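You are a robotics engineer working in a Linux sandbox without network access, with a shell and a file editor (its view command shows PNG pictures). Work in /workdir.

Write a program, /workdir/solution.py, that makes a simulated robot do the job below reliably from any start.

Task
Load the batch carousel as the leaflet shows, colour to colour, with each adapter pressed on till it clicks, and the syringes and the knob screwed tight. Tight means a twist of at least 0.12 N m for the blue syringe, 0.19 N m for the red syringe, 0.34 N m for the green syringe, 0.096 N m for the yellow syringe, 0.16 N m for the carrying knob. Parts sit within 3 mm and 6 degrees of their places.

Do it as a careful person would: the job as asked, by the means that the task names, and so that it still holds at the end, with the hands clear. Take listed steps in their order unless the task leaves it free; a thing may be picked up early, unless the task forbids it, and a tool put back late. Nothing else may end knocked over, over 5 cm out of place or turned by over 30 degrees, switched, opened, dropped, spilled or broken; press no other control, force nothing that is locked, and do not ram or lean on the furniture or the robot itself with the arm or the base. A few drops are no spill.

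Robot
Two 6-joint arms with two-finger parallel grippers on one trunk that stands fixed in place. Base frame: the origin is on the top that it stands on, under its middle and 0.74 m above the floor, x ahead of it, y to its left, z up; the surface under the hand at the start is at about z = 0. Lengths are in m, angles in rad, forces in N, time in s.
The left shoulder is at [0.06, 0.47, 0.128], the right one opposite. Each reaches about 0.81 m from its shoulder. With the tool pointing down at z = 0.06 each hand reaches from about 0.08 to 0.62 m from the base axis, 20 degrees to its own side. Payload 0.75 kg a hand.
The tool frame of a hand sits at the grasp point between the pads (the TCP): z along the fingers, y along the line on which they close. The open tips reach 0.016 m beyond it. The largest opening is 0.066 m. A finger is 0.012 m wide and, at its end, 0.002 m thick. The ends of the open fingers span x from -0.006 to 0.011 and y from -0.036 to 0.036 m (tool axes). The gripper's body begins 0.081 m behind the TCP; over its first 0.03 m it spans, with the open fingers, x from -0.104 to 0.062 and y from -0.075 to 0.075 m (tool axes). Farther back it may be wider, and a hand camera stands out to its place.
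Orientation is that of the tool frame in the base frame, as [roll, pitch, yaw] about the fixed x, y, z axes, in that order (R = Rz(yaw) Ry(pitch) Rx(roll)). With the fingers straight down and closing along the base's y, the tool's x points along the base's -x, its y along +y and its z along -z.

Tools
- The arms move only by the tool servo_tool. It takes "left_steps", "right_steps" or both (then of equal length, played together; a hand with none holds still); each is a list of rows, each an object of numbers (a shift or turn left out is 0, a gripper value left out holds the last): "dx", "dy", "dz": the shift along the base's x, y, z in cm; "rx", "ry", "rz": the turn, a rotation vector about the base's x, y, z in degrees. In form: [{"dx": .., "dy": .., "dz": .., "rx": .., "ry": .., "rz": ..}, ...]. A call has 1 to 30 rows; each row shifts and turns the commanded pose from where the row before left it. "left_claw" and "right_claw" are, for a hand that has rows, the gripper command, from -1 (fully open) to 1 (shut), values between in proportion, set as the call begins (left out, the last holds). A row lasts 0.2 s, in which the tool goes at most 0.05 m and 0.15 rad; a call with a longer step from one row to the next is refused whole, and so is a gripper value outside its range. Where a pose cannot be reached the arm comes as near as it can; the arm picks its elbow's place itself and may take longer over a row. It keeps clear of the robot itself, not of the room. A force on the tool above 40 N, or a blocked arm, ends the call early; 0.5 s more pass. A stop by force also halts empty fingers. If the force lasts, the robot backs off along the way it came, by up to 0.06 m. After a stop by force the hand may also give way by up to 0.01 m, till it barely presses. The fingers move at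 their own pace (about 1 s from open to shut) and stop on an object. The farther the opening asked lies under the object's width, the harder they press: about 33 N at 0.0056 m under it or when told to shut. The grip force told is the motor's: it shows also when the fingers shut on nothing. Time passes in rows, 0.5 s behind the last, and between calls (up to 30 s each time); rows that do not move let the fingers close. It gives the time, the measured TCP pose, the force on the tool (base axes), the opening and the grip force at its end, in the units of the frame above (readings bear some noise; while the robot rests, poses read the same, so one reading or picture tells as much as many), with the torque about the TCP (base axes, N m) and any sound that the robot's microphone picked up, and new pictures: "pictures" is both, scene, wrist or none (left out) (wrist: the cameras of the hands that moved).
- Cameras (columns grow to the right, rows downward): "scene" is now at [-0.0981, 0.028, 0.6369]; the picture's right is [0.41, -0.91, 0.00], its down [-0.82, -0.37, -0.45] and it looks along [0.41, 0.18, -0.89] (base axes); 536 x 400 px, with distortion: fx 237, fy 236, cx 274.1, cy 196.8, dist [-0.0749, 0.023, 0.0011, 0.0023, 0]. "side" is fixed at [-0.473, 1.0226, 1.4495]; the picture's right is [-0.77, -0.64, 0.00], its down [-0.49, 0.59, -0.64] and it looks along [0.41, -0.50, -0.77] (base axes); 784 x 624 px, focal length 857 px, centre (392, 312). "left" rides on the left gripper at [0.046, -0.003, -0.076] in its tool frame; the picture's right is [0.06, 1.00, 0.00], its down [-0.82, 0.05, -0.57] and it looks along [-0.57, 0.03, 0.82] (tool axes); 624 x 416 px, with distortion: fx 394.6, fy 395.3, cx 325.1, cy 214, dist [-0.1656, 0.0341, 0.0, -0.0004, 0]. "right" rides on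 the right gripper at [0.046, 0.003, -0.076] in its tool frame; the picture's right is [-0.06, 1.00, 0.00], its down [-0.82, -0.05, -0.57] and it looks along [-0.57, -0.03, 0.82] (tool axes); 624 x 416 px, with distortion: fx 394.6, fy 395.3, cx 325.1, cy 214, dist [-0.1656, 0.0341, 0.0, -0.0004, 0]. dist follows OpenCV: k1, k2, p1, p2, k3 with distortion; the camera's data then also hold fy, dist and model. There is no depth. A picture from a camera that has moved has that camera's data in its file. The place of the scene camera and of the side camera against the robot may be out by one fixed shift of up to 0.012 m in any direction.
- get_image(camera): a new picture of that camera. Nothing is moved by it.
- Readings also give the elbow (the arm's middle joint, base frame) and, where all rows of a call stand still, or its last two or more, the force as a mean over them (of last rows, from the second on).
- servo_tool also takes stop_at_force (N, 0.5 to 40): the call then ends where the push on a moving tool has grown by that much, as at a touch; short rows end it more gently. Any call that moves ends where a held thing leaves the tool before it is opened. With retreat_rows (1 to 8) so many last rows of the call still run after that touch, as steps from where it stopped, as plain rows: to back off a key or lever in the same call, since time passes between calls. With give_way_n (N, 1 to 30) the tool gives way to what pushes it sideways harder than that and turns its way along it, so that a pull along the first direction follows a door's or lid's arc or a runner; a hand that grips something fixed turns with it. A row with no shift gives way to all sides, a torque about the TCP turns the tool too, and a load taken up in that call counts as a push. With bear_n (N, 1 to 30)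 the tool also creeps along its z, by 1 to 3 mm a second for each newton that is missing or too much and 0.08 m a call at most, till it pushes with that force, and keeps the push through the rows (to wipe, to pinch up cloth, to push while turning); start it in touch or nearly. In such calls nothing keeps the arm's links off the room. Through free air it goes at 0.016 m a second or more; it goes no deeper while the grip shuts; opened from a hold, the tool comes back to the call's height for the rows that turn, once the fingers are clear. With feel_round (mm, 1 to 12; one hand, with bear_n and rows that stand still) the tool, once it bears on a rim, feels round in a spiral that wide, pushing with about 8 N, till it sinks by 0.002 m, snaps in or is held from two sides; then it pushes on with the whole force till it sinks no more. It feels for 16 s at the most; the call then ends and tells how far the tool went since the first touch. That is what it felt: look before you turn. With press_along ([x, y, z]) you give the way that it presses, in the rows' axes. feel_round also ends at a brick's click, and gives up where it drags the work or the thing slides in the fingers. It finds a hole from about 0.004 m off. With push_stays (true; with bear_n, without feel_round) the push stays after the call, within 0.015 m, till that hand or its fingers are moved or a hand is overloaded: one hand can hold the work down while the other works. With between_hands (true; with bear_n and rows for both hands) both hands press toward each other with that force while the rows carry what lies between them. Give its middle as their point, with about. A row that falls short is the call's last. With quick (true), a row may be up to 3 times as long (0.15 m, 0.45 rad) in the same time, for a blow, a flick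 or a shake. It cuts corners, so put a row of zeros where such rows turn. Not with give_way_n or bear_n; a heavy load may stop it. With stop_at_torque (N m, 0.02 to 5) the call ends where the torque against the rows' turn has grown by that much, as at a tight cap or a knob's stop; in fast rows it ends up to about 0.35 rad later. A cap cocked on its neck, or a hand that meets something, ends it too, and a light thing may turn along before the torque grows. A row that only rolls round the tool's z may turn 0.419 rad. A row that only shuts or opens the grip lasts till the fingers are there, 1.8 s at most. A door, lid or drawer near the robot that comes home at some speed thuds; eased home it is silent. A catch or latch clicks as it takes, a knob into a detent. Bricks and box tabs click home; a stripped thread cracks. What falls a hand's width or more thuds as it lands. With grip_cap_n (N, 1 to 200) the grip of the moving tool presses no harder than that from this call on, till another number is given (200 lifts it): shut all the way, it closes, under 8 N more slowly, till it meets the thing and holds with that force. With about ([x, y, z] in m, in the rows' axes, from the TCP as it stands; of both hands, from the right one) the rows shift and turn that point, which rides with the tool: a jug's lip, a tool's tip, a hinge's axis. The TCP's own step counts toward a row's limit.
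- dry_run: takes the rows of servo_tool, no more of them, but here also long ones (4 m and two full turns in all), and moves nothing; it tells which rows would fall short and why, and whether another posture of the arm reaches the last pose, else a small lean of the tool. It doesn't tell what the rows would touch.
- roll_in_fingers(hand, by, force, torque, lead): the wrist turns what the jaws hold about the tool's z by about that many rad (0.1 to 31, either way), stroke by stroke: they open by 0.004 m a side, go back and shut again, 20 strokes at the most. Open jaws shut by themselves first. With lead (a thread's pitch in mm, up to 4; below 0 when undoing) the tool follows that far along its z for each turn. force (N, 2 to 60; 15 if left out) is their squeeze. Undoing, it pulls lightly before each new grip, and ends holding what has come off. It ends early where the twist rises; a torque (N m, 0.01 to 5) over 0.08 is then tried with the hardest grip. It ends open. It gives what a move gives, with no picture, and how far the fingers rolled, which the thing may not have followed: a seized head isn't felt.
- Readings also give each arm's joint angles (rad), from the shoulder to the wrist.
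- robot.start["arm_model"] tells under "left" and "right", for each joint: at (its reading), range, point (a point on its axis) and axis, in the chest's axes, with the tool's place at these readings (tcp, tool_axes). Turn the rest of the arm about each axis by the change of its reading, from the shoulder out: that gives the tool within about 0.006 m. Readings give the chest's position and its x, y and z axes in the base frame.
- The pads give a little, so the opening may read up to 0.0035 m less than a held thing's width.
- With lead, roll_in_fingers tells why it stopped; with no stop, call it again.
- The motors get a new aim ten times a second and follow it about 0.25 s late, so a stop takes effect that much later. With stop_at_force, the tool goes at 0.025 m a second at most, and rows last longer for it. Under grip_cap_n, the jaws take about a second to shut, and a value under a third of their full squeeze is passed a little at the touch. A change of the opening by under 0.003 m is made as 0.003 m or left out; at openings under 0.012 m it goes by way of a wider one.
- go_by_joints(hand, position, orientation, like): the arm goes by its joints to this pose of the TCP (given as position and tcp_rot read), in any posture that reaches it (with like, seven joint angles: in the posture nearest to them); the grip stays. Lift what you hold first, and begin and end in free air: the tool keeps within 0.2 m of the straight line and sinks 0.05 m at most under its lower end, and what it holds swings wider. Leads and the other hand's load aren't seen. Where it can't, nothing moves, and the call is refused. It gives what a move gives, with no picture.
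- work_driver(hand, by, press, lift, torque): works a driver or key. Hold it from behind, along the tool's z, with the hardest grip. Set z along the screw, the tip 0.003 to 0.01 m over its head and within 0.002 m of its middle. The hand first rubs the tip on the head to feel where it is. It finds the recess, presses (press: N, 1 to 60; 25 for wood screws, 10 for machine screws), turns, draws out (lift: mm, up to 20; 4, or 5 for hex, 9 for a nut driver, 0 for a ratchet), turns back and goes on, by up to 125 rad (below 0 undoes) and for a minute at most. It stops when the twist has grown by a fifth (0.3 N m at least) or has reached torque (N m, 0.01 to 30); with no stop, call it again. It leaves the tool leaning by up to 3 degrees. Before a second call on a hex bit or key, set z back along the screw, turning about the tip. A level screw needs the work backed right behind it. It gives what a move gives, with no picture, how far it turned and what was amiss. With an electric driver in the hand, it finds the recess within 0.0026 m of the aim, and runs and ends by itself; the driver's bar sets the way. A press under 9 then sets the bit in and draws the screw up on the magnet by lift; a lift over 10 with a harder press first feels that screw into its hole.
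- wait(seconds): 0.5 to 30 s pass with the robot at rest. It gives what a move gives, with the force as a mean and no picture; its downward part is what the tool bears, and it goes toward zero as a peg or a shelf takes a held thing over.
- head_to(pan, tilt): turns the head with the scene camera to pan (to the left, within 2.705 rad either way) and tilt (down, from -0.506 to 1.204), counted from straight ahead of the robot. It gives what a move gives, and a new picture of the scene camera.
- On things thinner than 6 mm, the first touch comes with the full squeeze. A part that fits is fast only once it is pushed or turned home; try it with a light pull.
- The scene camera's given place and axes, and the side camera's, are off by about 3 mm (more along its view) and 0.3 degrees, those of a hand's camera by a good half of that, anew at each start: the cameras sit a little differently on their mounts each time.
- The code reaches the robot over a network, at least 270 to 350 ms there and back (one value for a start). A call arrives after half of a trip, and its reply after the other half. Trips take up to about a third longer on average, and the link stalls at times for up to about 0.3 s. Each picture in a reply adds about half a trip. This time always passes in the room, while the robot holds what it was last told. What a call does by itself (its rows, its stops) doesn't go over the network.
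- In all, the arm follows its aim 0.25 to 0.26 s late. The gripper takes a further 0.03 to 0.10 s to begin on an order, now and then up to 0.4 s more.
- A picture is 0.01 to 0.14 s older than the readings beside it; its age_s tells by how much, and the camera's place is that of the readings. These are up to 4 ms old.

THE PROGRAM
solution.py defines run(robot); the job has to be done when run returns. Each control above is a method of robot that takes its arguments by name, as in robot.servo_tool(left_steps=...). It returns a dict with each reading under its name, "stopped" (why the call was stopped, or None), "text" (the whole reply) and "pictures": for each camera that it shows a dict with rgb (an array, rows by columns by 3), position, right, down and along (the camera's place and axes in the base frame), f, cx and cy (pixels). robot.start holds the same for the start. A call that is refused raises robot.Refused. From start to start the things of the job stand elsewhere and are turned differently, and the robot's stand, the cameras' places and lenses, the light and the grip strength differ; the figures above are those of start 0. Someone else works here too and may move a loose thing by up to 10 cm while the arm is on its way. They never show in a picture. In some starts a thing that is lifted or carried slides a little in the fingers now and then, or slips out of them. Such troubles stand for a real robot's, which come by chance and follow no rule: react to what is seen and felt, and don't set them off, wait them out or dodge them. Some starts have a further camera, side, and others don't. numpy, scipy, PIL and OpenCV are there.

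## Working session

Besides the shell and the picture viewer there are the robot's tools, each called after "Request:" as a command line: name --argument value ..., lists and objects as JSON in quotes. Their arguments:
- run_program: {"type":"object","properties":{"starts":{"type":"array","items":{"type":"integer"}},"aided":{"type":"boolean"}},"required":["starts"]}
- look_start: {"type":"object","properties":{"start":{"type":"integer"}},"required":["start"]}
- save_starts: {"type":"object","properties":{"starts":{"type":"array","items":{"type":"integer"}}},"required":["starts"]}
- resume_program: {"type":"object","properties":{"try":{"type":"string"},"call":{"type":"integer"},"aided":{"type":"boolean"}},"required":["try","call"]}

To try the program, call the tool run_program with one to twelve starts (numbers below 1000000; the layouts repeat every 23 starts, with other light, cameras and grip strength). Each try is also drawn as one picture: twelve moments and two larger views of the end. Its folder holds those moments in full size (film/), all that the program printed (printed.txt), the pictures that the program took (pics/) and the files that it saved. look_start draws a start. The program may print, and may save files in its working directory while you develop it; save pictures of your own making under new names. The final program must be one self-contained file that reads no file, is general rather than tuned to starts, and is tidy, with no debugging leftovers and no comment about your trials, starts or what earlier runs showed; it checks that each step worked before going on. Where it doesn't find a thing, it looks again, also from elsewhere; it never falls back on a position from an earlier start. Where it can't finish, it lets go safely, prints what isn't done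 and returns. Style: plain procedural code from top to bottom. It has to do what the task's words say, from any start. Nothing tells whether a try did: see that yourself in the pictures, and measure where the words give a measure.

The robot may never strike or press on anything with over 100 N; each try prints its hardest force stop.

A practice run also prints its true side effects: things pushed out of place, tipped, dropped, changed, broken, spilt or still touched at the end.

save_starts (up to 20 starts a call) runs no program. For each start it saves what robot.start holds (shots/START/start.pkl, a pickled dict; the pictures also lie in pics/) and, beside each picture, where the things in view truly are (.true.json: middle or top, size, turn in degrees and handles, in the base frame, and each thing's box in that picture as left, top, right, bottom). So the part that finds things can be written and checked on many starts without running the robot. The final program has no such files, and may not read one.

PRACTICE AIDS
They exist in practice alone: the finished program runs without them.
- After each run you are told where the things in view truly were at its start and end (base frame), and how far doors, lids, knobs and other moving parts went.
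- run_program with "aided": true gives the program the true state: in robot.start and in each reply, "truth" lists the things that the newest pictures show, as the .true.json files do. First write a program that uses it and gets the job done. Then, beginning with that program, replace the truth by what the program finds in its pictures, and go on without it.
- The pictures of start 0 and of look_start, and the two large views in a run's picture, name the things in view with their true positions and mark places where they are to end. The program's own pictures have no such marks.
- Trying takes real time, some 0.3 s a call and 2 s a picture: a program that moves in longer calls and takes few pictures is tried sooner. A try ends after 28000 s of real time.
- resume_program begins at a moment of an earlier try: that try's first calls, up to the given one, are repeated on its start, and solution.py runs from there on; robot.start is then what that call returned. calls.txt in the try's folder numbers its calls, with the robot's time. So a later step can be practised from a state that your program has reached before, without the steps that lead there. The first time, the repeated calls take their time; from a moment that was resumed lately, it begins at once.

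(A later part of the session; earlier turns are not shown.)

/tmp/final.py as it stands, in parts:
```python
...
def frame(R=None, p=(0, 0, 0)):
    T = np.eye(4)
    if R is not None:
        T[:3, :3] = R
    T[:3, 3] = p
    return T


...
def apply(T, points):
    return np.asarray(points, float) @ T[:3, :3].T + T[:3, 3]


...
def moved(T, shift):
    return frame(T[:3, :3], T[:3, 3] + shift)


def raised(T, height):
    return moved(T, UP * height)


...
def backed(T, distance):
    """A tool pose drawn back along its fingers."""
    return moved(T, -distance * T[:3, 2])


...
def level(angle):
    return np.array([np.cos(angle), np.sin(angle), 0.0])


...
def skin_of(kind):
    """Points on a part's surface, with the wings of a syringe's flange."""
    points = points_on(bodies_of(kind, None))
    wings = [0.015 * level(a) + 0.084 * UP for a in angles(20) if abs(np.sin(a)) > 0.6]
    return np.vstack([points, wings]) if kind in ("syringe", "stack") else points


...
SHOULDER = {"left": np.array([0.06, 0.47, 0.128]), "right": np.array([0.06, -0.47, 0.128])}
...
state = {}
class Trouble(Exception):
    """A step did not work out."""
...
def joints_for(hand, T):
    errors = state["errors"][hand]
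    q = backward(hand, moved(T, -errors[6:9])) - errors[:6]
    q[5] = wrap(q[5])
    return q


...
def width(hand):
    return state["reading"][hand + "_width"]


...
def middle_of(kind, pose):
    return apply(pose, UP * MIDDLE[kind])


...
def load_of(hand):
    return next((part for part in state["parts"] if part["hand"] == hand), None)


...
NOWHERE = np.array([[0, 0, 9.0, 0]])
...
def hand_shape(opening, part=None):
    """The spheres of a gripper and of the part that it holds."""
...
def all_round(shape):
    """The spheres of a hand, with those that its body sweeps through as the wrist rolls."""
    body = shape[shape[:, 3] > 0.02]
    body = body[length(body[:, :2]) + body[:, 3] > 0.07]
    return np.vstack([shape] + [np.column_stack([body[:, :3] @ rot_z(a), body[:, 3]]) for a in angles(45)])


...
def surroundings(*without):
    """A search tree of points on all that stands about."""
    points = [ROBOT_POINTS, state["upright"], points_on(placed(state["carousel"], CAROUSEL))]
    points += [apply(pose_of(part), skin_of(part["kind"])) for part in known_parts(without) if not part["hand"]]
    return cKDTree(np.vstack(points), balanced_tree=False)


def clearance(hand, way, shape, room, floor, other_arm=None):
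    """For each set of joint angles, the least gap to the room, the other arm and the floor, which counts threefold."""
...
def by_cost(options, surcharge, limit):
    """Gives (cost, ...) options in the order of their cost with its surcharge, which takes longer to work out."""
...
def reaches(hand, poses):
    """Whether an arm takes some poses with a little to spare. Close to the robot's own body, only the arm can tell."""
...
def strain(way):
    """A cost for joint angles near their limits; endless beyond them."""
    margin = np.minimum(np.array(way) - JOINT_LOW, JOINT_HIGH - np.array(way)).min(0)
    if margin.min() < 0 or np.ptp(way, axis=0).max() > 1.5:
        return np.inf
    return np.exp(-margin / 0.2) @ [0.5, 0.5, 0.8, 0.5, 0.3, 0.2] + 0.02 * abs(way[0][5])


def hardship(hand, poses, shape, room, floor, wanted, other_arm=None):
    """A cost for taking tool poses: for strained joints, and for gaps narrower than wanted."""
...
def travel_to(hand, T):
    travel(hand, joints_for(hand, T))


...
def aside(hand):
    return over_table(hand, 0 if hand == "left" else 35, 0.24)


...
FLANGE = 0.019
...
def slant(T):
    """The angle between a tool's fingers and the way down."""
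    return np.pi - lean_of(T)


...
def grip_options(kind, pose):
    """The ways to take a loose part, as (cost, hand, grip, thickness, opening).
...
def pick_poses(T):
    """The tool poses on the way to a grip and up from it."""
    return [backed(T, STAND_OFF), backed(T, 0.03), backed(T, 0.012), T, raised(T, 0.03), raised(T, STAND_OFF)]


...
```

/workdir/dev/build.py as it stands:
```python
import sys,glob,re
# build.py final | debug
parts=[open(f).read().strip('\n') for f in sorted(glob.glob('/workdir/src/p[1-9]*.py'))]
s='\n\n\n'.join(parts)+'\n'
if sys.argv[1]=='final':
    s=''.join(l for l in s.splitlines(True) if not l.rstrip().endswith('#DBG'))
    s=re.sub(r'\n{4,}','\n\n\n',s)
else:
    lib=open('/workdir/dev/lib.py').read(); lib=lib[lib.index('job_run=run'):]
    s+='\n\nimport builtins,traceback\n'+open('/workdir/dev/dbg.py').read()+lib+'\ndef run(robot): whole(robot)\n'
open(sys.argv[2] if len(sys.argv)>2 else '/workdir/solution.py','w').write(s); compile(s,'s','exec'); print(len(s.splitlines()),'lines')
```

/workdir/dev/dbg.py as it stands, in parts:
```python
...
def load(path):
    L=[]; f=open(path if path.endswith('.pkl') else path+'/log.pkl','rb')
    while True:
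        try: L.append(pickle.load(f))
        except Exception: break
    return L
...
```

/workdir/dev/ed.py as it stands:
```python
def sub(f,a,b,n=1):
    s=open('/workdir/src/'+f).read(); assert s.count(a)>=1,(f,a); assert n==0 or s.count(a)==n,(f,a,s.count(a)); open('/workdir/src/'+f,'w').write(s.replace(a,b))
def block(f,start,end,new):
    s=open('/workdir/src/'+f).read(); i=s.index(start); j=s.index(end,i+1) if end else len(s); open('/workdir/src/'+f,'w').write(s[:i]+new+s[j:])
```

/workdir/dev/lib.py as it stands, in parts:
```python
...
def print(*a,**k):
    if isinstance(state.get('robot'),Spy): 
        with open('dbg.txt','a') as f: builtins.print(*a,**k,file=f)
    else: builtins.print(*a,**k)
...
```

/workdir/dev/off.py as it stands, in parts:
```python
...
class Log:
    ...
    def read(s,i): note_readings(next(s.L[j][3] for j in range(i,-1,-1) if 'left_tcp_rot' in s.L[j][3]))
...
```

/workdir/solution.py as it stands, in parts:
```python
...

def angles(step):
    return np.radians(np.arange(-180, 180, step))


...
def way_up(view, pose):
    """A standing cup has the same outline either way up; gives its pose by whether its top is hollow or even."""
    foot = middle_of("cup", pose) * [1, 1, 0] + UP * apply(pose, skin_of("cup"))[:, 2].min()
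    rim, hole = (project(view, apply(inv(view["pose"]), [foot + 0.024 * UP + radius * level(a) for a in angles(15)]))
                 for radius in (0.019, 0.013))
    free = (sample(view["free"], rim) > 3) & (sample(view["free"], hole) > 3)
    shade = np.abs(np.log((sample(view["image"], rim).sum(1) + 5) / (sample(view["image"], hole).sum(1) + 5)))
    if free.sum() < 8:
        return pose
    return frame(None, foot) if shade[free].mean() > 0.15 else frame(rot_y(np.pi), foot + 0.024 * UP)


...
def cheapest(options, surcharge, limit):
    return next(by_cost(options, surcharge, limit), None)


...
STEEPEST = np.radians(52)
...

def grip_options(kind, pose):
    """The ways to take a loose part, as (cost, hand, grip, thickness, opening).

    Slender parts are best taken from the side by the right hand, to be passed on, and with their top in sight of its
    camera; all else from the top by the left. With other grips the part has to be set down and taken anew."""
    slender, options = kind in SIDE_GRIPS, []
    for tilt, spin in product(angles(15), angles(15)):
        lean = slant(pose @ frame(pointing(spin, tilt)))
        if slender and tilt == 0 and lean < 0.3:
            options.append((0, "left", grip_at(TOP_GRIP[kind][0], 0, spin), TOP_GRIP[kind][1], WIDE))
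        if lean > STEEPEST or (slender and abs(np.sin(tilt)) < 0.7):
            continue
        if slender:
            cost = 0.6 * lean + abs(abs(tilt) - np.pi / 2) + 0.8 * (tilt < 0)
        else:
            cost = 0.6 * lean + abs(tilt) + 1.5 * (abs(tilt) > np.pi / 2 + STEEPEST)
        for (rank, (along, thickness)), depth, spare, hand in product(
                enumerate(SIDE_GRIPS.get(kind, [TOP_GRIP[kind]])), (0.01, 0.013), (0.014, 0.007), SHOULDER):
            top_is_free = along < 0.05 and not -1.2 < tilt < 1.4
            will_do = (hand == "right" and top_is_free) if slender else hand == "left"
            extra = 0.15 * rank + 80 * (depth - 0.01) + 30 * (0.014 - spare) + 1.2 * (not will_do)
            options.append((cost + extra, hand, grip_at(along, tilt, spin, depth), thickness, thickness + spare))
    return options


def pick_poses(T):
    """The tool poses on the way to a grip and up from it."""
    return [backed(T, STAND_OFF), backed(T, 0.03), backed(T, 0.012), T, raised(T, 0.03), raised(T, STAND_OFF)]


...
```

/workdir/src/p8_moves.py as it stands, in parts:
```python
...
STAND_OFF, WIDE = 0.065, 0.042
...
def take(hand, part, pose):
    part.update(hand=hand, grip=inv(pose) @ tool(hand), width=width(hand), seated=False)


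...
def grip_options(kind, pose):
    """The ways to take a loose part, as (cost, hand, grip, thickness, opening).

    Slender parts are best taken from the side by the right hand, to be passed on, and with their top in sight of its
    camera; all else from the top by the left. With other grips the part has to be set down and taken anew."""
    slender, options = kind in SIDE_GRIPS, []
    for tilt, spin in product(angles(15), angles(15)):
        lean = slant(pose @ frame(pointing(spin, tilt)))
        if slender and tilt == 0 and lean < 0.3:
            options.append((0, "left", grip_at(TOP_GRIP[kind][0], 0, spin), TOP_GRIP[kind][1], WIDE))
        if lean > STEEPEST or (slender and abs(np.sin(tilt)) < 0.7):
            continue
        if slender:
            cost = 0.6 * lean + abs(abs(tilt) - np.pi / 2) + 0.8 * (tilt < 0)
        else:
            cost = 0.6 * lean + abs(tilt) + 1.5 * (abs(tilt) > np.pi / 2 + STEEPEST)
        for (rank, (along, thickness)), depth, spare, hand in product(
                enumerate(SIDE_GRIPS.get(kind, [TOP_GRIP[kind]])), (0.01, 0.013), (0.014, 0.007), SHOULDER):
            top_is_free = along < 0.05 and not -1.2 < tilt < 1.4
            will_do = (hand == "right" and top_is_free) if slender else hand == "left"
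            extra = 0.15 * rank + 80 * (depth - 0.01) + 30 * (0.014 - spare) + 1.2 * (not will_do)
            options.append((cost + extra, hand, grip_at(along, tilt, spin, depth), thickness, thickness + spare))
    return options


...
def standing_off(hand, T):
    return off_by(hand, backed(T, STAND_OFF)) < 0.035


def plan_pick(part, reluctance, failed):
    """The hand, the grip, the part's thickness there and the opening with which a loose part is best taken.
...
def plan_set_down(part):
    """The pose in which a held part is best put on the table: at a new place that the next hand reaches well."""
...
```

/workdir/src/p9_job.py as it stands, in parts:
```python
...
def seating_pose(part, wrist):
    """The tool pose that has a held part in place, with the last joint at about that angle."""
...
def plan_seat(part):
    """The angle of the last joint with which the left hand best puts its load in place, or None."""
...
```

View /workdir/v/b.png

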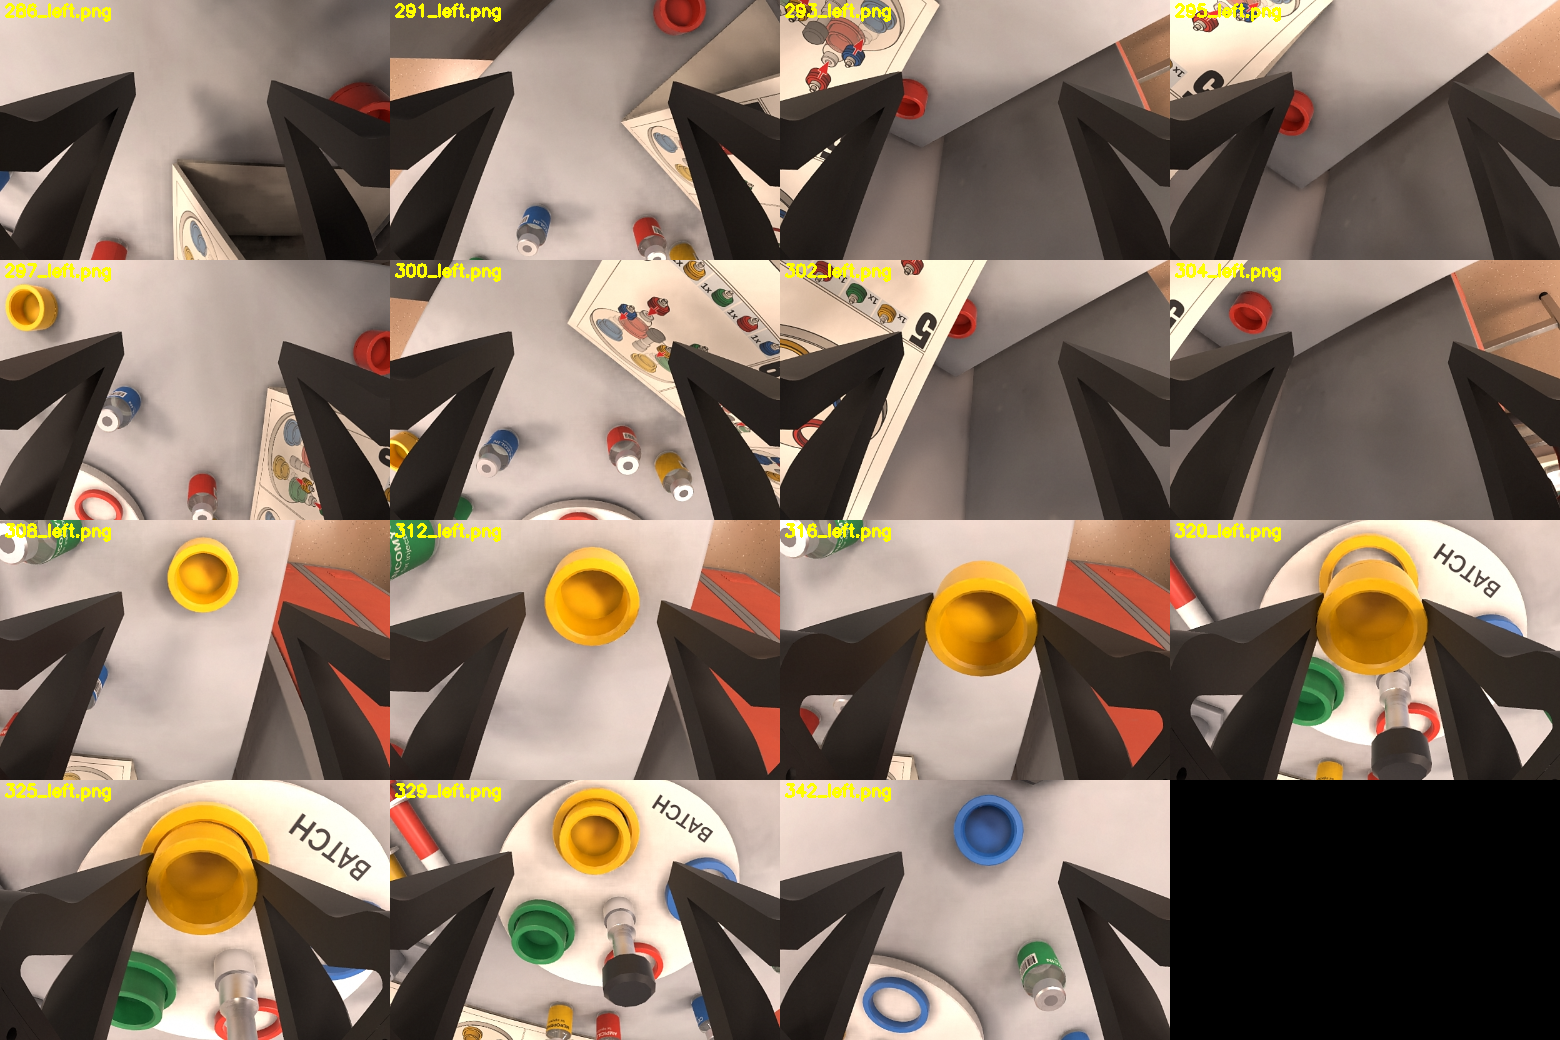

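```bash
cd /workdir; for d in runs/04[0-2]_start* runs/03[5-9]_start*; do s=${d##*start}; if [ $((s % 23)) = 15 ]; then echo $d $(ls $d | grep -c state_); fi; done; cat dev/dbg.py | head -90; cat dev/v33.py
```

```text
runs/041_start176 18
runs/037_start84 17
runs/039_start130 17
import pickle,os,time,json,numpy as np,cv2
np.set_printoptions(precision=2,suppress=True,linewidth=200)
class Spy:
    def __init__(s,robot):
        s.r=robot; s.start=robot.start; s.Refused=robot.Refused; s.n=0; s.f=open('log.pkl','wb'); s.tag=''; s.keep('start',{},robot.start)
    def keep(s,name,k,r):
        r=dict(r)
        if r.get('pictures'): r['pictures']={c:dict(p,rgb=cv2.imencode('.png',p['rgb'],[cv2.IMWRITE_PNG_COMPRESSION,1])[1]) for c,p in r['pictures'].items()}
        pickle.dump((name,s.tag,k,r),s.f); s.f.flush()
    def __getattr__(s,name):
        def f(**k):
            r=getattr(s.r,name)(**k); s.n+=1; s.keep(name,k,r); return r
        return f
def load(path):
    L=[]; f=open(path if path.endswith('.pkl') else path+'/log.pkl','rb')
    while True:
        try: L.append(pickle.load(f))
        except Exception: break
    return L
def pic(r,c):
    p=r['pictures'][c]; return dict(p,rgb=cv2.imdecode(p['rgb'],1)) if p['rgb'].ndim<3 else p
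def show(x): return np.r_[x[:3]*1000,np.degrees(x[3:])]
from off import *
state['heard']=''
D=[];G=[]
for d in sorted(glob.glob('/workdir/runs/04*_start*')):
    L=Log(d); seq=[]; allseq=[]
    for j in range(100,len(L)-1):
        if L[j][0]=='wait' and L[j+1][0]=='wait' and L[j][2]['seconds']==0.5:
            L.read(j); z=told_pose('left')[:3,2]
            a,b=(-np.dot(L[k][3]['left_ft_torque'],z) for k in (j,j+1)); D.append(a-b)
            rr=np.mean([np.dot(L[k][3]['right_ft_torque'],z) for k in (j,j+1)])
            if seq and j-seq[-1][0]>3: allseq.append(seq); seq=[]
            seq.append((j,(a+b)/2,rr,np.degrees(joints('left')[5]),np.degrees(aimed5) if 0 else 0,width('right')))
    allseq.append(seq)
    for s in allseq:
        if len(s)>22:
            s=np.array(s); print(d[-3:]); print(' L',s[:,1].round(2).tolist()); print(' R',s[:,2].round(2).tolist()); print(' q',(s[:,3]-s[0,3]).round(1).tolist()); print(' w',(s[:,5]*1000).round(1).tolist())
print('noise of a mean of two',np.std(D)/2,len(D))
```

```bash
cd /workdir/dev; cat off.py | head -50; cat > w1.py <<'E'
from off import *
for d in ('041_start176','039_start130','037_start84'):
    fs=sorted(glob.glob(f'/workdir/runs/{d}/state_*.pkl'),key=lambda f:int(f.split('_')[-1][:-4]))
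    S=pickle.load(open(fs[1],'rb')); state.clear(); state.update(S)
    cup=[p for p in state['parts'] if p['name']=='red cup'][0]
    print(d,cup['pose'][:3,3].round(3))
    cup['pose']=frame(None,[0.646,0.443,0])+0; 
    U=state['upright']; low=U[(U[:,2]<0.02)&(U[:,0]>0.4)&(U[:,1]>0.3)&(U[:,1]<0.5)]; 
    hi=U[(U[:,2]>0.15)&(U[:,0]>0.4)&(U[:,1]>0.3)&(U[:,1]<0.5)]
    print(' leaflet foot',low[low[:,1].argmax()].round(3),'top',hi[hi[:,1].argmax()].round(3),U[U[:,1]<0.5][:,2].max(),'cabinet y',U[U[:,1]>0.5][:,1].min())
    pose,room=cup['pose'],surroundings(cup); res=[]
    for cost,hand,grip,th,op in grip_options('cup',pose):
        way=[joints_for(hand,T) for T in pick_poses(pose@grip)]
        st=strain(way)
        if st==np.inf: continue
        g=clearance(hand,way,hand_shape(op),room,0,NOWHERE)
        res.append((cost+st+1.5*max(1-g.min()/0.008,0)**2,cost,st,g*1000,np.degrees(slant(pose@grip)),np.degrees(way[3])))
    res.sort(key=lambda r:r[0]); print(len(res))
    for r in res[:4]: print('  ',*[np.round(v,1) for v in r])
E
python3 w1.py; grep -n FARTHEST ../src/*.py
```

```text
from lib import *
class Log:
    """lazy log: pictures are read on demand"""
    def __init__(s,d):
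        s.d=d if '/' in d else '/workdir/runs/'+d; s.f=open(s.d+'/log.pkl','rb'); s.pos=[]; s.L=[]
        while True:
            p=s.f.tell()
            try: n,t,k,r=pickle.load(s.f)
            except Exception: break
            s.pos.append(p); r=dict(r); r['pictures']={c:None for c in (r.get('pictures') or {})}; s.L.append((n,t,k,r))
    def full(s,i): s.f.seek(s.pos[i]); return pickle.load(s.f)[3]
    def __getitem__(s,i): return s.L[i]
    def __len__(s): return len(s.L)
    def at(s,i):
        ns=[int(f.split('_')[-1][:-4]) for f in glob.glob(s.d+'/state_*.pkl')]; n=max([x for x in ns if x<=i] or [min(ns)])
        state.update(pickle.load(open(f'{s.d}/state_{n}.pkl','rb')))
        state['mount']={h:small(np.mean(state['mounts'][h],axis=0)) for h in SHOULDER}; s.read(i)
    def read(s,i): note_readings(next(s.L[j][3] for j in range(i,-1,-1) if 'left_tcp_rot' in s.L[j][3]))
    def view(s,i):
        s.read(i); h=s.L[i][2]['camera']; v=view_of(s.full(i),h,state['errors'][h],width(h)); state['joints'][h]=v['joints']; v['hand']=h; return v
    def shots(s,a,b,t=''): return [i for i in range(a,min(b,len(s))) if s.L[i][0]=='get_image' and t in s.L[i][1]]
def crop(im,view,point,size,sc):
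    c=(project(view,apply(inv(view['pose']),point))*sc).astype(int); im=np.pad(im,((size,size),(size,size),(0,0))); c=np.clip(c,0,[im.shape[1]-2*size,im.shape[0]-2*size])
    return im[c[1]+size//2:c[1]+size//2+size,c[0]+size//2:c[0]+size//2+size].copy()
def label(im,t): cv2.putText(im,t,(3,14),0,0.5,(0,255,255),1); return im
def sheet(ims,cols,f='/workdir/v/a.png'):
    while len(ims)%cols: ims.append(ims[0]*0)
    cv2.imwrite(f,np.vstack([np.hstack(ims[r:r+cols]) for r in range(0,len(ims),cols)]))
def cases(d,t,pick=lambda i,tag:True):
    L=Log(d); B=pickle.load(open(L.d+'/before.pkl','rb')); L.at(70)
    for i,(tg,S) in sorted(B.items()):
        if tg.startswith(t) and L[i][1]==tg and pick(i,tg):
            state.update(S); state['mount']={h:small(np.mean(state['mounts'][h],axis=0)) for h in SHOULDER}
            yield i,tg,L.view(i)
041_start176 [ 0.55  0.46 -0.  ]
 leaflet foot [0.54 0.4  0.01] top [0.67 0.4  0.24] 0.2431983229689226 cabinet y 0.5436
248
   9.3 1.3 0.3 [-10.2  -2.9  -0.5   2.   -3.1  -5.2] 45.0 [  1.5  31.9  96.9 -56.3  14.1  67.1]
   9.3 1.1 0.1 [ -1.9  -5.5  -1.5 -10.6  -7.3 -10.3] 30.0 [  0.1  34.5  83.7 -12.5  33.7  23.2]
   9.3 1.3 0.3 [-10.2  -2.9  -0.5   2.   -3.1  -5.2] 45.0 [   1.5   31.9   96.9  -56.3   14.1 -112.9]
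   9.4 1.1 0.2 [ -1.9  -5.5  -0.5 -10.6  -4.3 -10.3] 30.0 [   0.1   34.5   83.7  -12.5   33.7 -156.8]
039_start130 [ 0.55  0.46 -0.  ]
 leaflet foot [0.53 0.39 0.  ] top [0.62 0.39 0.15] 0.24275868239838233 cabinet y 0.5423555555555557
248
   6.3 1.1 0.2 [-2.8  0.6  2.6 -6.6  1.3 -3.6] 30.0 [   0.1   34.5   83.7  -12.6   33.7 -156.8]
   6.5 1.3 0.2 [-2.8  1.4  2.6 -6.6  4.7 -0.4] 30.0 [   0.1   34.5   83.7  -12.6   33.7 -156.8]
   6.6 1.1 0.1 [-2.8  0.6 -1.5 -7.3 -7.3 -7.3] 30.0 [  0.1  34.5  83.7 -12.6  33.7  23.2]
   6.9 1.3 0.1 [-2.8  1.4 -1.5 -7.3 -7.3 -7.3] 30.0 [  0.1  34.5  83.7 -12.6  33.7  23.2]
037_start84 [ 0.55  0.46 -0.  ]
../src/p6_plan.py:41:FARTHEST = np.array([0.68, 0.65])
../src/p6_plan.py:98:    gaps = np.min([room.query(centres, distance_upper_bound=0.07)[0], (FARTHEST - centres[:, :2]).min(1),Traceback (most recent call last):
  File "/workdir/dev/w1.py", line 10, in <module>
    print(' leaflet foot',low[low[:,1].argmax()].round(3),'top',hi[hi[:,1].argmax()].round(3),U[U[:,1]<0.5][:,2].max(),'cabinet y',U[U[:,1]>0.5][:,1].min())
                                                                                                                                   ~~~~~~~~~~~~~~~~~~~~~~^^
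    return umr_minimum(a, axis, None, out, keepdims, initial, where)
ValueError: zero-size array to reduction operation minimum which has no identity
```

```bash
cd /workdir/dev; nproc; python3 - <<'E'
import json,glob
f=glob.glob('/workdir/shots/15/pics/*scene*.true.json')[0]
t=json.load(open(f)); t=t if isinstance(t,list) else t.get('things',t)
for x in t:
    s=json.dumps(x)
    if not any(k in s for k in ('vial','syringe')): print(s[:300])
E
cat > w2.py <<'E'
from off import *
from multiprocessing import Pool
runs={}
for d in sorted(glob.glob('/workdir/runs/04[0-2]_start*')+glob.glob('/workdir/runs/039_start*')): runs[int(d.split('start')[1])%23]=d
def best(part,opts,limit=14):
    pose,room=part['pose'],surroundings(part); floor=max(apply(pose,skin_of(part['kind']))[:,2].min(),0); costs={}
    def sur(hand,grip,th,op):
        shape=all_round(hand_shape(op)) if th==FLANGE else hand_shape(op)
        return hardship(hand,pick_poses(pose@grip),shape,room,floor,0.008,NOWHERE)
    heap=sorted((o[0],True,i) for i,o in enumerate(opts))
    while heap and heap[0][0]<limit:
        c,bare,i=heappop(heap)
        if bare: heappush(heap,(c+sur(*opts[i][1:]),False,i))
        else: return c
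    return np.inf
def one(k):
    d=runs[k]; fs=sorted(glob.glob(d+'/state_*.pkl'),key=lambda f:int(f.split('_')[-1][:-4])); rng=np.random.default_rng(k); out=[]
    S=pickle.load(open(fs[0],'rb')); state.clear(); state.update(S)
    for part in state['parts']:
        if part['pose'] is None: continue
        p0=part['pose']; room=surroundings(part)
        for _ in range(3):
            a=rng.uniform(-np.pi,np.pi); P=moved(p0,level(a)*rng.uniform(0.05,0.1)); sk=apply(P,skin_of(part['kind']))
            if room.query(sk)[0].min()<0.012 or sk[:,0].max()>0.68 or sk[:,1].max()>0.53 or sk[:,0].min()<-0.03: continue
            part['pose']=P; c=best(part,grip_options(part['kind'],P)); out.append((k,part['name'],c,P)); part['pose']=p0
    return out
if __name__=='__main__':
    with Pool(4) as p: R=sum(p.map(one,sorted(runs)),[])
    pickle.dump(R,open('w2.pkl','wb')); c=np.array([r[2] for r in R]); print(len(R),[(l,(c>l).sum()) for l in (3,4,5,6.5,9,13)])
    for r in R:
        if r[2]>6.5: print(r[0],r[1],round(r[2],1),middle_of(r[1].split()[-1],r[3]).round(3))
E
time OMP_NUM_THREADS=1 timeout 400 python3 w2.py
```

```text
2
{"name": "batch carousel", "centre": [0.309, 0.209, 0.024], "size": [0.2, 0.2, 0.048], "yaw": -94.0, "tilt": 0, "foot_top_z": [0.0, 0.048], "box": [208, 165, 277, 225]}
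523 [(3, np.int64(30)), (4, np.int64(26)), (5, np.int64(24)), (6.5, np.int64(19)), (9, np.int64(7)), (13, np.int64(4))]
3 green cup 8.4 [0.6  0.44 0.01]
4 blue adapter 7.0 [ 0.56 -0.03  0.01]
5 blue adapter 14.0 [0.62 0.   0.01]
7 green adapter inf [0.64 0.03 0.01]
7 green adapter 7.7 [0.6  0.03 0.01]
10 green syringe 8.0 [ 0.64 -0.07  0.01]
13 blue vial 9.6 [0.63 0.41 0.02]
14 knob inf [0.6  0.02 0.01]
14 knob 13.9 [ 0.62 -0.01  0.01]
15 red cup 7.3 [0.65 0.48 0.01]
15 red cup 6.7 [0.65 0.44 0.01]
16 green cup 7.9 [0.05 0.39 0.01]
17 blue adapter 10.6 [ 0.6  -0.01  0.01]
18 red adapter 6.7 [0.56 0.17 0.01]
21 yellow cup 7.8 [0.13 0.47 0.01]
21 red vial 8.7 [0.64 0.5  0.02]
22 blue cup 8.7 [0.07 0.39 0.01]
22 blue cup 7.9 [0.01 0.41 0.01]
22 green syringe 11.6 [0.55 0.22 0.01]
real	1m20.005s
user	1m35.276s
sys	0m0.490s
```

```bash
cd /workdir/dev; cat > w3.py <<'E'
from w2 import *
import off, lib, time, inspect
G=grip_options.__globals__
R=[r for r in pickle.load(open('w2.pkl','rb')) if r[2]>5]
src=open('/workdir/solution.py').read(); a=src.index('def grip_options'); b=src.index('def pick_poses')
exec(src[a:b].replace('def grip_options(kind, pose)','def go2(kind, pose, step, STEEPEST)').replace('angles(15)','angles(step)'),G)
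def info(part,opts):
    pose,room=part['pose'],surroundings(part); floor=max(apply(pose,skin_of(part['kind']))[:,2].min(),0)
    def sur(hand,grip,th,op): return hardship(hand,pick_poses(pose@grip),hand_shape(op),room,floor,0.008,NOWHERE)
    o=cheapest(opts,sur,14)
    if o is None: return 'none'
    hand,grip,th,op=o; c=[x[0] for x in opts if x[2] is grip and x[1]==hand and x[4]==op][0]+sur(*o)
    g=clearance(hand,[joints_for(hand,T) for T in pick_poses(pose@grip)],hand_shape(op),room,floor,NOWHERE)
    return f'{c:.1f} {hand} {np.degrees(slant(pose@grip)):.0f} gap {(g*1000).round(0).astype(int).tolist()}'
def two(r):
    k,name,c,P=r; d=runs[k]; fs=sorted(glob.glob(d+'/state_*.pkl'),key=lambda f:int(f.split('_')[-1][:-4]))
    state.clear(); state.update(pickle.load(open(fs[0],'rb'))); part=[p for p in state['parts'] if p['name']==name][0]; part['pose']=P
    t=time.time(); s=f"{k} {name} {middle_of(part['kind'],P)[:2].round(2)} | {info(part,G['go2'](part['kind'],P,15,np.radians(52)))} | {info(part,G['go2'](part['kind'],P,5,np.radians(62)))}"
    return s+f' t{time.time()-t:.0f}'
if __name__=='__main__':
    with Pool(2) as p:
        for s in p.imap(two,R): print(s,flush=True)
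E
time OMP_NUM_THREADS=1 timeout 400 python3 w3.py
```

```text
0 yellow syringe [ 0.51 -0.04] | 5.3 right 33 gap [37, 11, 2, -2, 3, 18] | 5.1 right 37 gap [41, 14, 4, -1, 2, 15] t18
3 green cup [0.66 0.49] | 5.3 left 30 gap [3, 6, -4, -6, -4, 6] | 3.4 left 55 gap [3, 7, 9, 1, 11, 3] t9
3 green cup [0.6  0.44] | 8.4 left 30 gap [8, -5, -8, -10, -6, -1] | 7.3 left 25 gap [3, -6, -8, -8, -8, -4] t12
4 blue adapter [ 0.56 -0.03] | 7.0 right 45 gap [30, 16, 8, -1, -3, -4] | 6.0 right 55 gap [19, 7, 4, -1, -1, -3] t12
5 blue adapter [0.62 0.  ] | 14.0 right 45 gap [-2, -7, -11, -13, -9, -7] | 11.7 right 50 gap [-1, -8, -11, -11, -7, -5] t7
7 green adapter [0.64 0.02] | none | 7.6 right 55 gap [31, 17, 10, -1, 1, -4] t4
7 green adapter [0.61 0.03] | 7.7 right 45 gap [21, 1, -4, -6, -3, 1] | 5.9 right 55 gap [32, 14, 5, -1, -2, 2] t7
10 green syringe [ 0.64 -0.07] | 8.0 right 45 gap [24, 10, 10, -9, 2, -4] | 6.2 right 35 gap [25, 11, 1, -3, -3, 5] t10
11 knob [ 0.62 -0.05] | 6.1 right 37 gap [26, 14, 7, -2, 2, -3] | 4.4 right 32 gap [30, 18, 7, 1, 3, 2] t7
13 blue vial [0.63 0.41] | 9.6 left 45 gap [-6, -4, -10, -10, -7, -5] | 8.9 left 40 gap [-9, -6, -9, -10, -7, -5] t13
14 knob [0.6  0.02] | none | 12.7 right 57 gap [-4, -9, -12, -13, -11, -10] t9
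14 knob [ 0.62 -0.01] | 13.9 right 51 gap [-4, -10, -9, -14, -12, -10] | 7.9 right 54 gap [21, 11, 1, -7, -7, -5] t8
15 red cup [0.65 0.48] | 7.3 left 15 gap [-8, -8, -3, -6, -6, -9] | 5.5 left 35 gap [1, -2, -4, -5, -5, -5] t16
15 red cup [0.6  0.38] | 6.5 left 30 gap [13, -3, -6, -7, -4, 1] | 6.0 left 50 gap [8, -2, -5, -5, -4, -1] t12
15 red cup [0.65 0.44] | 6.7 left 45 gap [-6, -2, 3, -2, -1, -6] | 6.7 left 45 gap [-6, -2, 3, -2, -1, -6] t10
16 green cup [0.05 0.39] | 7.9 left 45 gap [20, -2, -6, -8, -5, -1] | 7.1 left 35 gap [17, -3, -6, -8, -5, -1] t21
17 blue adapter [ 0.66 -0.04] | 6.0 right 45 gap [30, 12, 3, -3, -3, -3] | 5.8 right 50 gap [33, 14, 5, -2, -2, -2] t5
17 blue adapter [ 0.6  -0.01] | 10.6 right 45 gap [24, 10, 7, 5, -4, -10] | 5.7 right 55 gap [10, 8, 7, 4, -1, -1] t6
18 red adapter [0.56 0.16] | 6.7 left 45 gap [22, 0, -5, -7, -4, 0] | 6.5 left 55 gap [18, -3, -5, -6, -5, -1] t14
21 yellow cup [0.13 0.47] | 7.8 left 45 gap [16, -3, -7, -8, -6, -1] | 7.8 left 45 gap [16, -3, -7, -8, -6, -1] t23
21 red vial [0.64 0.5 ] | 8.7 left 15 gap [-7, -7, -9, -10, -10, -10] | 8.2 left 15 gap [0, -5, -10, -10, -8, -7] t10
22 blue cup [0.07 0.39] | 8.7 left 45 gap [9, -6, -9, -9, -8, -3] | 7.4 left 30 gap [17, -3, -6, -8, -5, 0] t16
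22 blue cup [0.01 0.41] | 7.9 left 45 gap [21, -3, -7, -8, -4, 0] | 7.3 left 35 gap [18, -3, -6, -8, -5, 0] t14
22 green syringe [0.55 0.22] | 11.6 left 47 gap [14, -4, -7, -11, -9, -4] | 10.0 left 42 gap [14, -4, -7, -9, -9, -4] t25
real	2m36.956s
user	3m50.375s
sys	0m0.195s
```

```bash
cd /workdir; cp -r src old/src_h; cp solution.py old/solution_043.py; f=$(grep -l "def plan_pick" src/*.py); echo $f; grep -n "grip_options\|STEEPEST" src/*.py; sed -n "/^def plan_pick/,/^def reach_in/p" $f; cat dev/ed.py
```

```text
src/p8_moves.py
src/p8_moves.py:10:STEEPEST = np.radians(52)
src/p8_moves.py:76:def grip_options(kind, pose):
src/p8_moves.py:86:        if lean > STEEPEST or (slender and abs(np.sin(tilt)) < 0.7):
src/p8_moves.py:91:            cost = 0.6 * lean + abs(tilt) + 1.5 * (abs(tilt) > np.pi / 2 + STEEPEST)
src/p8_moves.py:123:               for cost, hand, grip, *rest in grip_options(part["kind"], pose)]
src/p8_moves.py:222:        if slant(rest @ part["grip"]) < STEEPEST + 0.1:
def plan_pick(part, reluctance, failed):
    """The hand, the grip, the part's thickness there and the opening with which a loose part is best taken.

    Grips that a hand is not already standing off cost `reluctance` more, and so do those like the failed ones."""
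    pose, room = part["pose"], surroundings(part)
    floor = max(apply(pose, skin_of(part["kind"]))[:, 2].min(), 0)

    def surcharge(hand, grip, thickness, opening):
        shape = all_round(hand_shape(opening)) if thickness == FLANGE else hand_shape(opening)
        alike = sum(length(six(inv(T) @ pose @ grip)[3:]) < 1 for T in failed)
        return hardship(hand, pick_poses(pose @ grip), shape, room, floor, 0.008, NOWHERE) + 0.6 * alike

    options = [(cost + reluctance * (not standing_off(hand, pose @ grip)), hand, grip, *rest)
               for cost, hand, grip, *rest in grip_options(part["kind"], pose)]
    for plan in islice(by_cost(options, surcharge, 6.5 + reluctance + 0.6 * len(failed)), 120):
        if reaches(plan[0], pick_poses(pose @ plan[1])):
            return plan
    raise Trouble(f"no way to grip the {part['name']}")


def reach_in(hand, T):
def sub(f,a,b,n=1):
    s=open('/workdir/src/'+f).read(); assert s.count(a)>=1,(f,a); assert n==0 or s.count(a)==n,(f,a,s.count(a)); open('/workdir/src/'+f,'w').write(s.replace(a,b))
def block(f,start,end,new):
    s=open('/workdir/src/'+f).read(); i=s.index(start); j=s.index(end,i+1) if end else len(s); open('/workdir/src/'+f,'w').write(s[:i]+new+s[j:])
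```

```bash
cd /workdir/dev; python3 - <<'E'
from ed import *
f='p8_moves.py'
sub(f,'''STEEPEST = np.radians(52)
''','''STEEPEST = np.radians(52)

# The searches for a grip: degrees between the tried angles, the greatest slant and the highest cost.
# The second one is the last resort for a part in a cramped place.
GRIP_SEARCHES = [(15, STEEPEST, 6.5), (5, STEEPEST + 0.07, 8.5)]

''')
sub(f,'def grip_options(kind, pose):','def grip_options(kind, pose, step, steepest):')
sub(f,'for tilt, spin in product(angles(15), angles(15)):','for tilt, spin in product(angles(step), angles(step)):')
sub(f,'if lean > STEEPEST or','if lean > steepest or')
sub(f,'np.pi / 2 + STEEPEST)','np.pi / 2 + steepest)')
block(f,'    options = [(cost + reluctance * (not standing_off','    raise Trouble(f"no way to grip','''    for step, steepest, limit in GRIP_SEARCHES[:1 if part["failures"] < 3 else 2]:
        options = [(cost + reluctance * (not standing_off(hand, pose @ grip)), hand, grip, *rest)
                   for cost, hand, grip, *rest in grip_options(part["kind"], pose, step, steepest)]
        for plan in islice(by_cost(options, surcharge, limit + reluctance + 0.6 * len(failed)), 120):
            if reaches(plan[0], pick_poses(pose @ plan[1])):
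                return plan
''')
E
sed -n 5,18p ../src/p8_moves.py; cd ..; python3 dev/build.py debug; cd dev; cat > w4.py <<'E'
from off import *
import time
G=plan_pick.__globals__
def fake_follow(hand,way,speed=0.2):
    part=load_of(hand); g=clearance(hand,way,hand_shape(width(hand),part),surroundings(),0.012); print('     leg',len(way),'min gap',(g.min()*1000).round(1)); state['joints'][hand]=way[-1]
G['follow']=fake_follow
for d in ('041_start176','039_start130'):
  for xy in ((0.646,0.443),(0.64,0.45),(0.65,0.436)):
    fs=sorted(glob.glob(f'/workdir/runs/{d}/state_*.pkl'),key=lambda f:int(f.split('_')[-1][:-4]))
    state.clear(); state.update(pickle.load(open(fs[1],'rb')))
    state['joints']={h:aside(h) for h in SHOULDER}; state['reading']=dict(state['reading'],left_width=0.066,right_width=0.066)
    cup=[p for p in state['parts'] if p['name']=='red cup'][0]; cup['pose']=frame(None,[*xy,0]); cup['failures']=3; t=time.time()
    try:
        hand,grip,th,op=plan_pick(cup,0.3,[]); T=cup['pose']@grip
        print(d,xy,hand,np.degrees(slant(T)).round(),op,(clearance(hand,[joints_for(hand,P) for P in pick_poses(T)],hand_shape(op),surroundings(cup),0,NOWHERE)*1000).round(1),round(time.time()-t))
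        travel_to(hand,backed(T,STAND_OFF)); state['joints'][hand]=joints_for(hand,T); state['reading']['left_width']=0.041; take(hand,cup,cup['pose'])
        state['joints'][hand]=joints_for(hand,raised(T,STAND_OFF)); w=plan_seat(cup); print('   seat',w)
        if w is None: P=plan_set_down(cup); print('   set down',P[:3,3].round(2)); travel_to(hand,raised(P@cup['grip'],0.04))
        else: travel_to(hand,raised(seating_pose(cup,w),0.04))
    except Trouble as e: print(d,xy,e)
E
OMP_NUM_THREADS=1 timeout 400 python3 w4.py
```

```text
TOP_GRIP = {"knob": (0.056, 0.03), "cup": (0.016, 0.042), "vial": (0.03, 0.03), "adapter": (0.008, 0.0285),
            "syringe": (0.076, FLANGE), "stack": (0.076, FLANGE)}
BARREL_GRIPS = [(along, 0.017) for along in (0.028, 0.04, 0.02, 0.058)]
SIDE_GRIPS = {"knob": [(0.009, 0.0206), (0.033, 0.018), (0.057, 0.03)], "syringe": BARREL_GRIPS, "stack": BARREL_GRIPS}
STAND_OFF, WIDE = 0.065, 0.042
STEEPEST = np.radians(52)

# The searches for a grip: degrees between the tried angles, the greatest slant and the highest cost.
# The second one is the last resort for a part in a cramped place.
GRIP_SEARCHES = [(15, STEEPEST, 6.5), (5, STEEPEST + 0.07, 8.5)]

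SWINGS = np.radians([0] + [side * angle for angle in (3, 6, 10, 15, 21, 28, 36, 45, 55, 65, 75, 90) for side in (-1, 1)])


2186 lines
041_start176 (0.646, 0.443) left 35.0 0.049 [-5.  -1.4  2.5 -4.8 -0.8 -4.7] 11
   detour left 3 0.32 [30. -5.]
     leg 3 min gap 29.9
     leg 17 min gap -5.0
   seat 2.200000000000004
   detour left 4 0.79 [-1. 31.]
     leg 5 min gap -1.2
     leg 23 min gap 8.9
     leg 3 min gap 24.5
041_start176 (0.64, 0.45) left 35.0 0.049 [-3.1  0.5  1.8 -2.3  1.  -0.7] 11
   detour left 3 0.33 [30. -3.]
     leg 3 min gap 29.9
     leg 18 min gap -3.1
   seat 2.200000000000004
   detour left 4 0.58 [ 3. 31.]
     leg 5 min gap 2.8
     leg 24 min gap 16.1
     leg 3 min gap 24.9
041_start176 (0.65, 0.436) left 50.0 0.049 [-5.6 -2.3 -0.6 -1.9 -4.7 -6.4] 10
   detour left 3 0.12 [30. -6.]
     leg 10 min gap 25.9
     leg 12 min gap -5.6
   seat None
   set down [0.17 0.3  0.  ]
   detour left 3 2.29 [-4. 50.]
     leg 17 min gap -9.4
     leg 17 min gap 50.1
039_start130 (0.646, 0.443) left 30.0 0.056 [-2.8  0.6  2.6 -6.6  1.3 -3.6] 1
   detour left 3 0.29 [30. -3.]
     leg 18 min gap 24.5
     leg 18 min gap -2.8
   seat -1.1999999999999988
   detour left 4 0.86 [ 3. 31.]
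     leg 5 min gap 3.4
     leg 20 min gap 13.3
     leg 4 min gap 23.9
039_start130 (0.64, 0.45) left 15.0 0.056 [-7.7 -3.7 -1.3 -3.  -0.1  0.1] 1
   detour left 3 0.26 [30. -8.]
     leg 17 min gap 25.1
     leg 17 min gap -7.7
   seat 1.2000000000000033
   detour left 3 0.43 [ 0. 21.]
     leg 4 min gap 0.1
     leg 49 min gap 7.1
039_start130 (0.65, 0.436) left 45.0 0.049 [-3.7  1.4  5.2 -0.6  1.8 -3.6] 1
   detour left 3 0.23 [30. -4.]
     leg 3 min gap 29.6
     leg 19 min gap -3.7
   seat None
   set down [0.16 0.29 0.  ]
   detour left 4 2.47 [ 0. 52.]
     leg 6 min gap 0.1
     leg 44 min gap 6.9
     leg 8 min gap 46.1
```

Request:
run_program --starts '[222,245]'

```text
start 222: the program ran to its end; ended at 2393 s after 1084 calls; force stops 0; side effects: none; picture: runs/044_start222/film.png
truly, at the start (base frame, m): batch carousel middle [0.309, 0.209, 0.024], turned -94.0 degrees; blue vial cup middle [0.176, 0.388, 0.012], turned 155.0 degrees; blue vial middle [0.397, 0.381, 0.029], turned 59.0 degrees; red vial cup middle [0.553, 0.463, 0.012], turned -70.0 degrees; red vial middle [0.477, 0.285, 0.029], turned -34.0 degrees; green vial cup middle [0.389, 0.446, 0.012], turned -88.0 degrees; green vial middle [0.282, 0.38, 0.029], turned 171.0 degrees; yellow vial cup middle [0.308, 0.473, 0.012], turned 161.0 degrees; yellow vial middle [0.486, 0.222, 0.029], turned -53.0 degrees; blue vial adapter middle [0.414, -0.15, 0.015], turned 12.0 degrees; blue syringe middle [0.539, -0.193, 0.009], turned 111.0 degrees; red vial adapter middle [0.35, -0.153, 0.015], turned 159.0 degrees; red syringe middle [0.322, 0.047, 0.009], turned -46.0 degrees; green vial adapter middle [0.214, -0.003, 0.015], turned -49.0 degrees; green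 syringe middle [0.262, -0.079, 0.009], turned 129.0 degrees; yellow vial adapter middle [0.161, 0.134, 0.015], turned -169.0 degrees
truly, at the end (base frame, m): batch carousel middle [0.309, 0.209, 0.024], turned -94.0 degrees; blue vial cup middle [0.266, 0.259, 0.03], turned 129.0 degrees; blue vial middle [0.267, 0.258, 0.052], turned -138.0 degrees; red vial cup middle [0.36, 0.251, 0.03], turned -127.0 degrees; red vial middle [0.36, 0.251, 0.052], turned -20.0 degrees; green vial cup middle [0.352, 0.158, 0.03], turned 39.0 degrees; green vial middle [0.352, 0.157, 0.052], turned -34.0 degrees; yellow vial cup middle [0.259, 0.165, 0.03], turned -170.0 degrees; yellow vial middle [0.259, 0.165, 0.052], turned -85.0 degrees; blue vial adapter middle [0.266, 0.258, 0.085], turned -97.0 degrees; blue syringe middle [0.266, 0.259, 0.142], turned 133.0 degrees; red vial adapter middle [0.36, 0.251, 0.085], turned -124.0 degrees; red syringe middle [0.359, 0.251, 0.142], turned 52.0 degrees; green vial adapter middle [0.352, 0.157, 0.085], turned 161.0 degrees; green syringe middle [0.352, 0.158, 0.142], turned 90.0 degrees; yellow vial adapter middle [0.259, 0.165, 0.085], turned -133.0 degrees
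left over [] cpu 157 MB 181 troubles []

start 245: the program ran to its end; ended at 2415 s after 1072 calls; force stops 0; side effects: none; picture: runs/044_start245/film.png
truly, at the start (base frame, m): batch carousel middle [0.309, 0.209, 0.024], turned -94.0 degrees; blue vial cup middle [0.176, 0.388, 0.012], turned 155.0 degrees; blue vial middle [0.397, 0.381, 0.029], turned 59.0 degrees; red vial cup middle [0.553, 0.463, 0.012], turned -70.0 degrees; red vial middle [0.477, 0.285, 0.029], turned -34.0 degrees; green vial cup middle [0.389, 0.446, 0.012], turned -88.0 degrees; green vial middle [0.282, 0.38, 0.029], turned 171.0 degrees; yellow vial cup middle [0.308, 0.473, 0.012], turned 161.0 degrees; yellow vial middle [0.486, 0.222, 0.029], turned -53.0 degrees; blue vial adapter middle [0.414, -0.15, 0.015], turned 12.0 degrees; blue syringe middle [0.539, -0.193, 0.009], turned 111.0 degrees; red vial adapter middle [0.35, -0.153, 0.015], turned 159.0 degrees; red syringe middle [0.322, 0.047, 0.009], turned -46.0 degrees; green vial adapter middle [0.214, -0.003, 0.015], turned -49.0 degrees; green syringe middle [0.262, -0.079, 0.009], turned 129.0 degrees; yellow vial adapter middle [0.161, 0.134, 0.015], turned -169.0 degrees
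truly, at the end (base frame, m): batch carousel middle [0.305, 0.212, 0.024], turned -96.0 degrees; blue vial cup middle [0.263, 0.262, 0.03], turned 101.0 degrees; blue vial middle [0.263, 0.262, 0.052], turned -123.0 degrees; red vial cup middle [0.356, 0.253, 0.03], turned -107.0 degrees; red vial middle [0.356, 0.253, 0.052], turned -32.0 degrees; green vial cup middle [0.346, 0.161, 0.03], turned 37.0 degrees; green vial middle [0.345, 0.162, 0.052], turned -111.0 degrees; yellow vial cup middle [0.253, 0.17, 0.03], turned -170.0 degrees; yellow vial middle [0.254, 0.17, 0.052], turned -63.0 degrees; blue vial adapter middle [0.263, 0.262, 0.085], turned -97.0 degrees; blue syringe middle [0.261, 0.263, 0.142], turned 133.0 degrees; red vial adapter middle [0.356, 0.253, 0.085], turned -135.0 degrees; red syringe middle [0.356, 0.254, 0.142], turned 51.0 degrees; green vial adapter middle [0.345, 0.162, 0.085], turned 73.0 degrees; green syringe middle [0.346, 0.162, 0.142], turned 90.0 degrees; yellow vial adapter middle [0.254, 0.17, 0.085], turned -146.0 degrees
left over [] cpu 156 MB 195 troubles []
```

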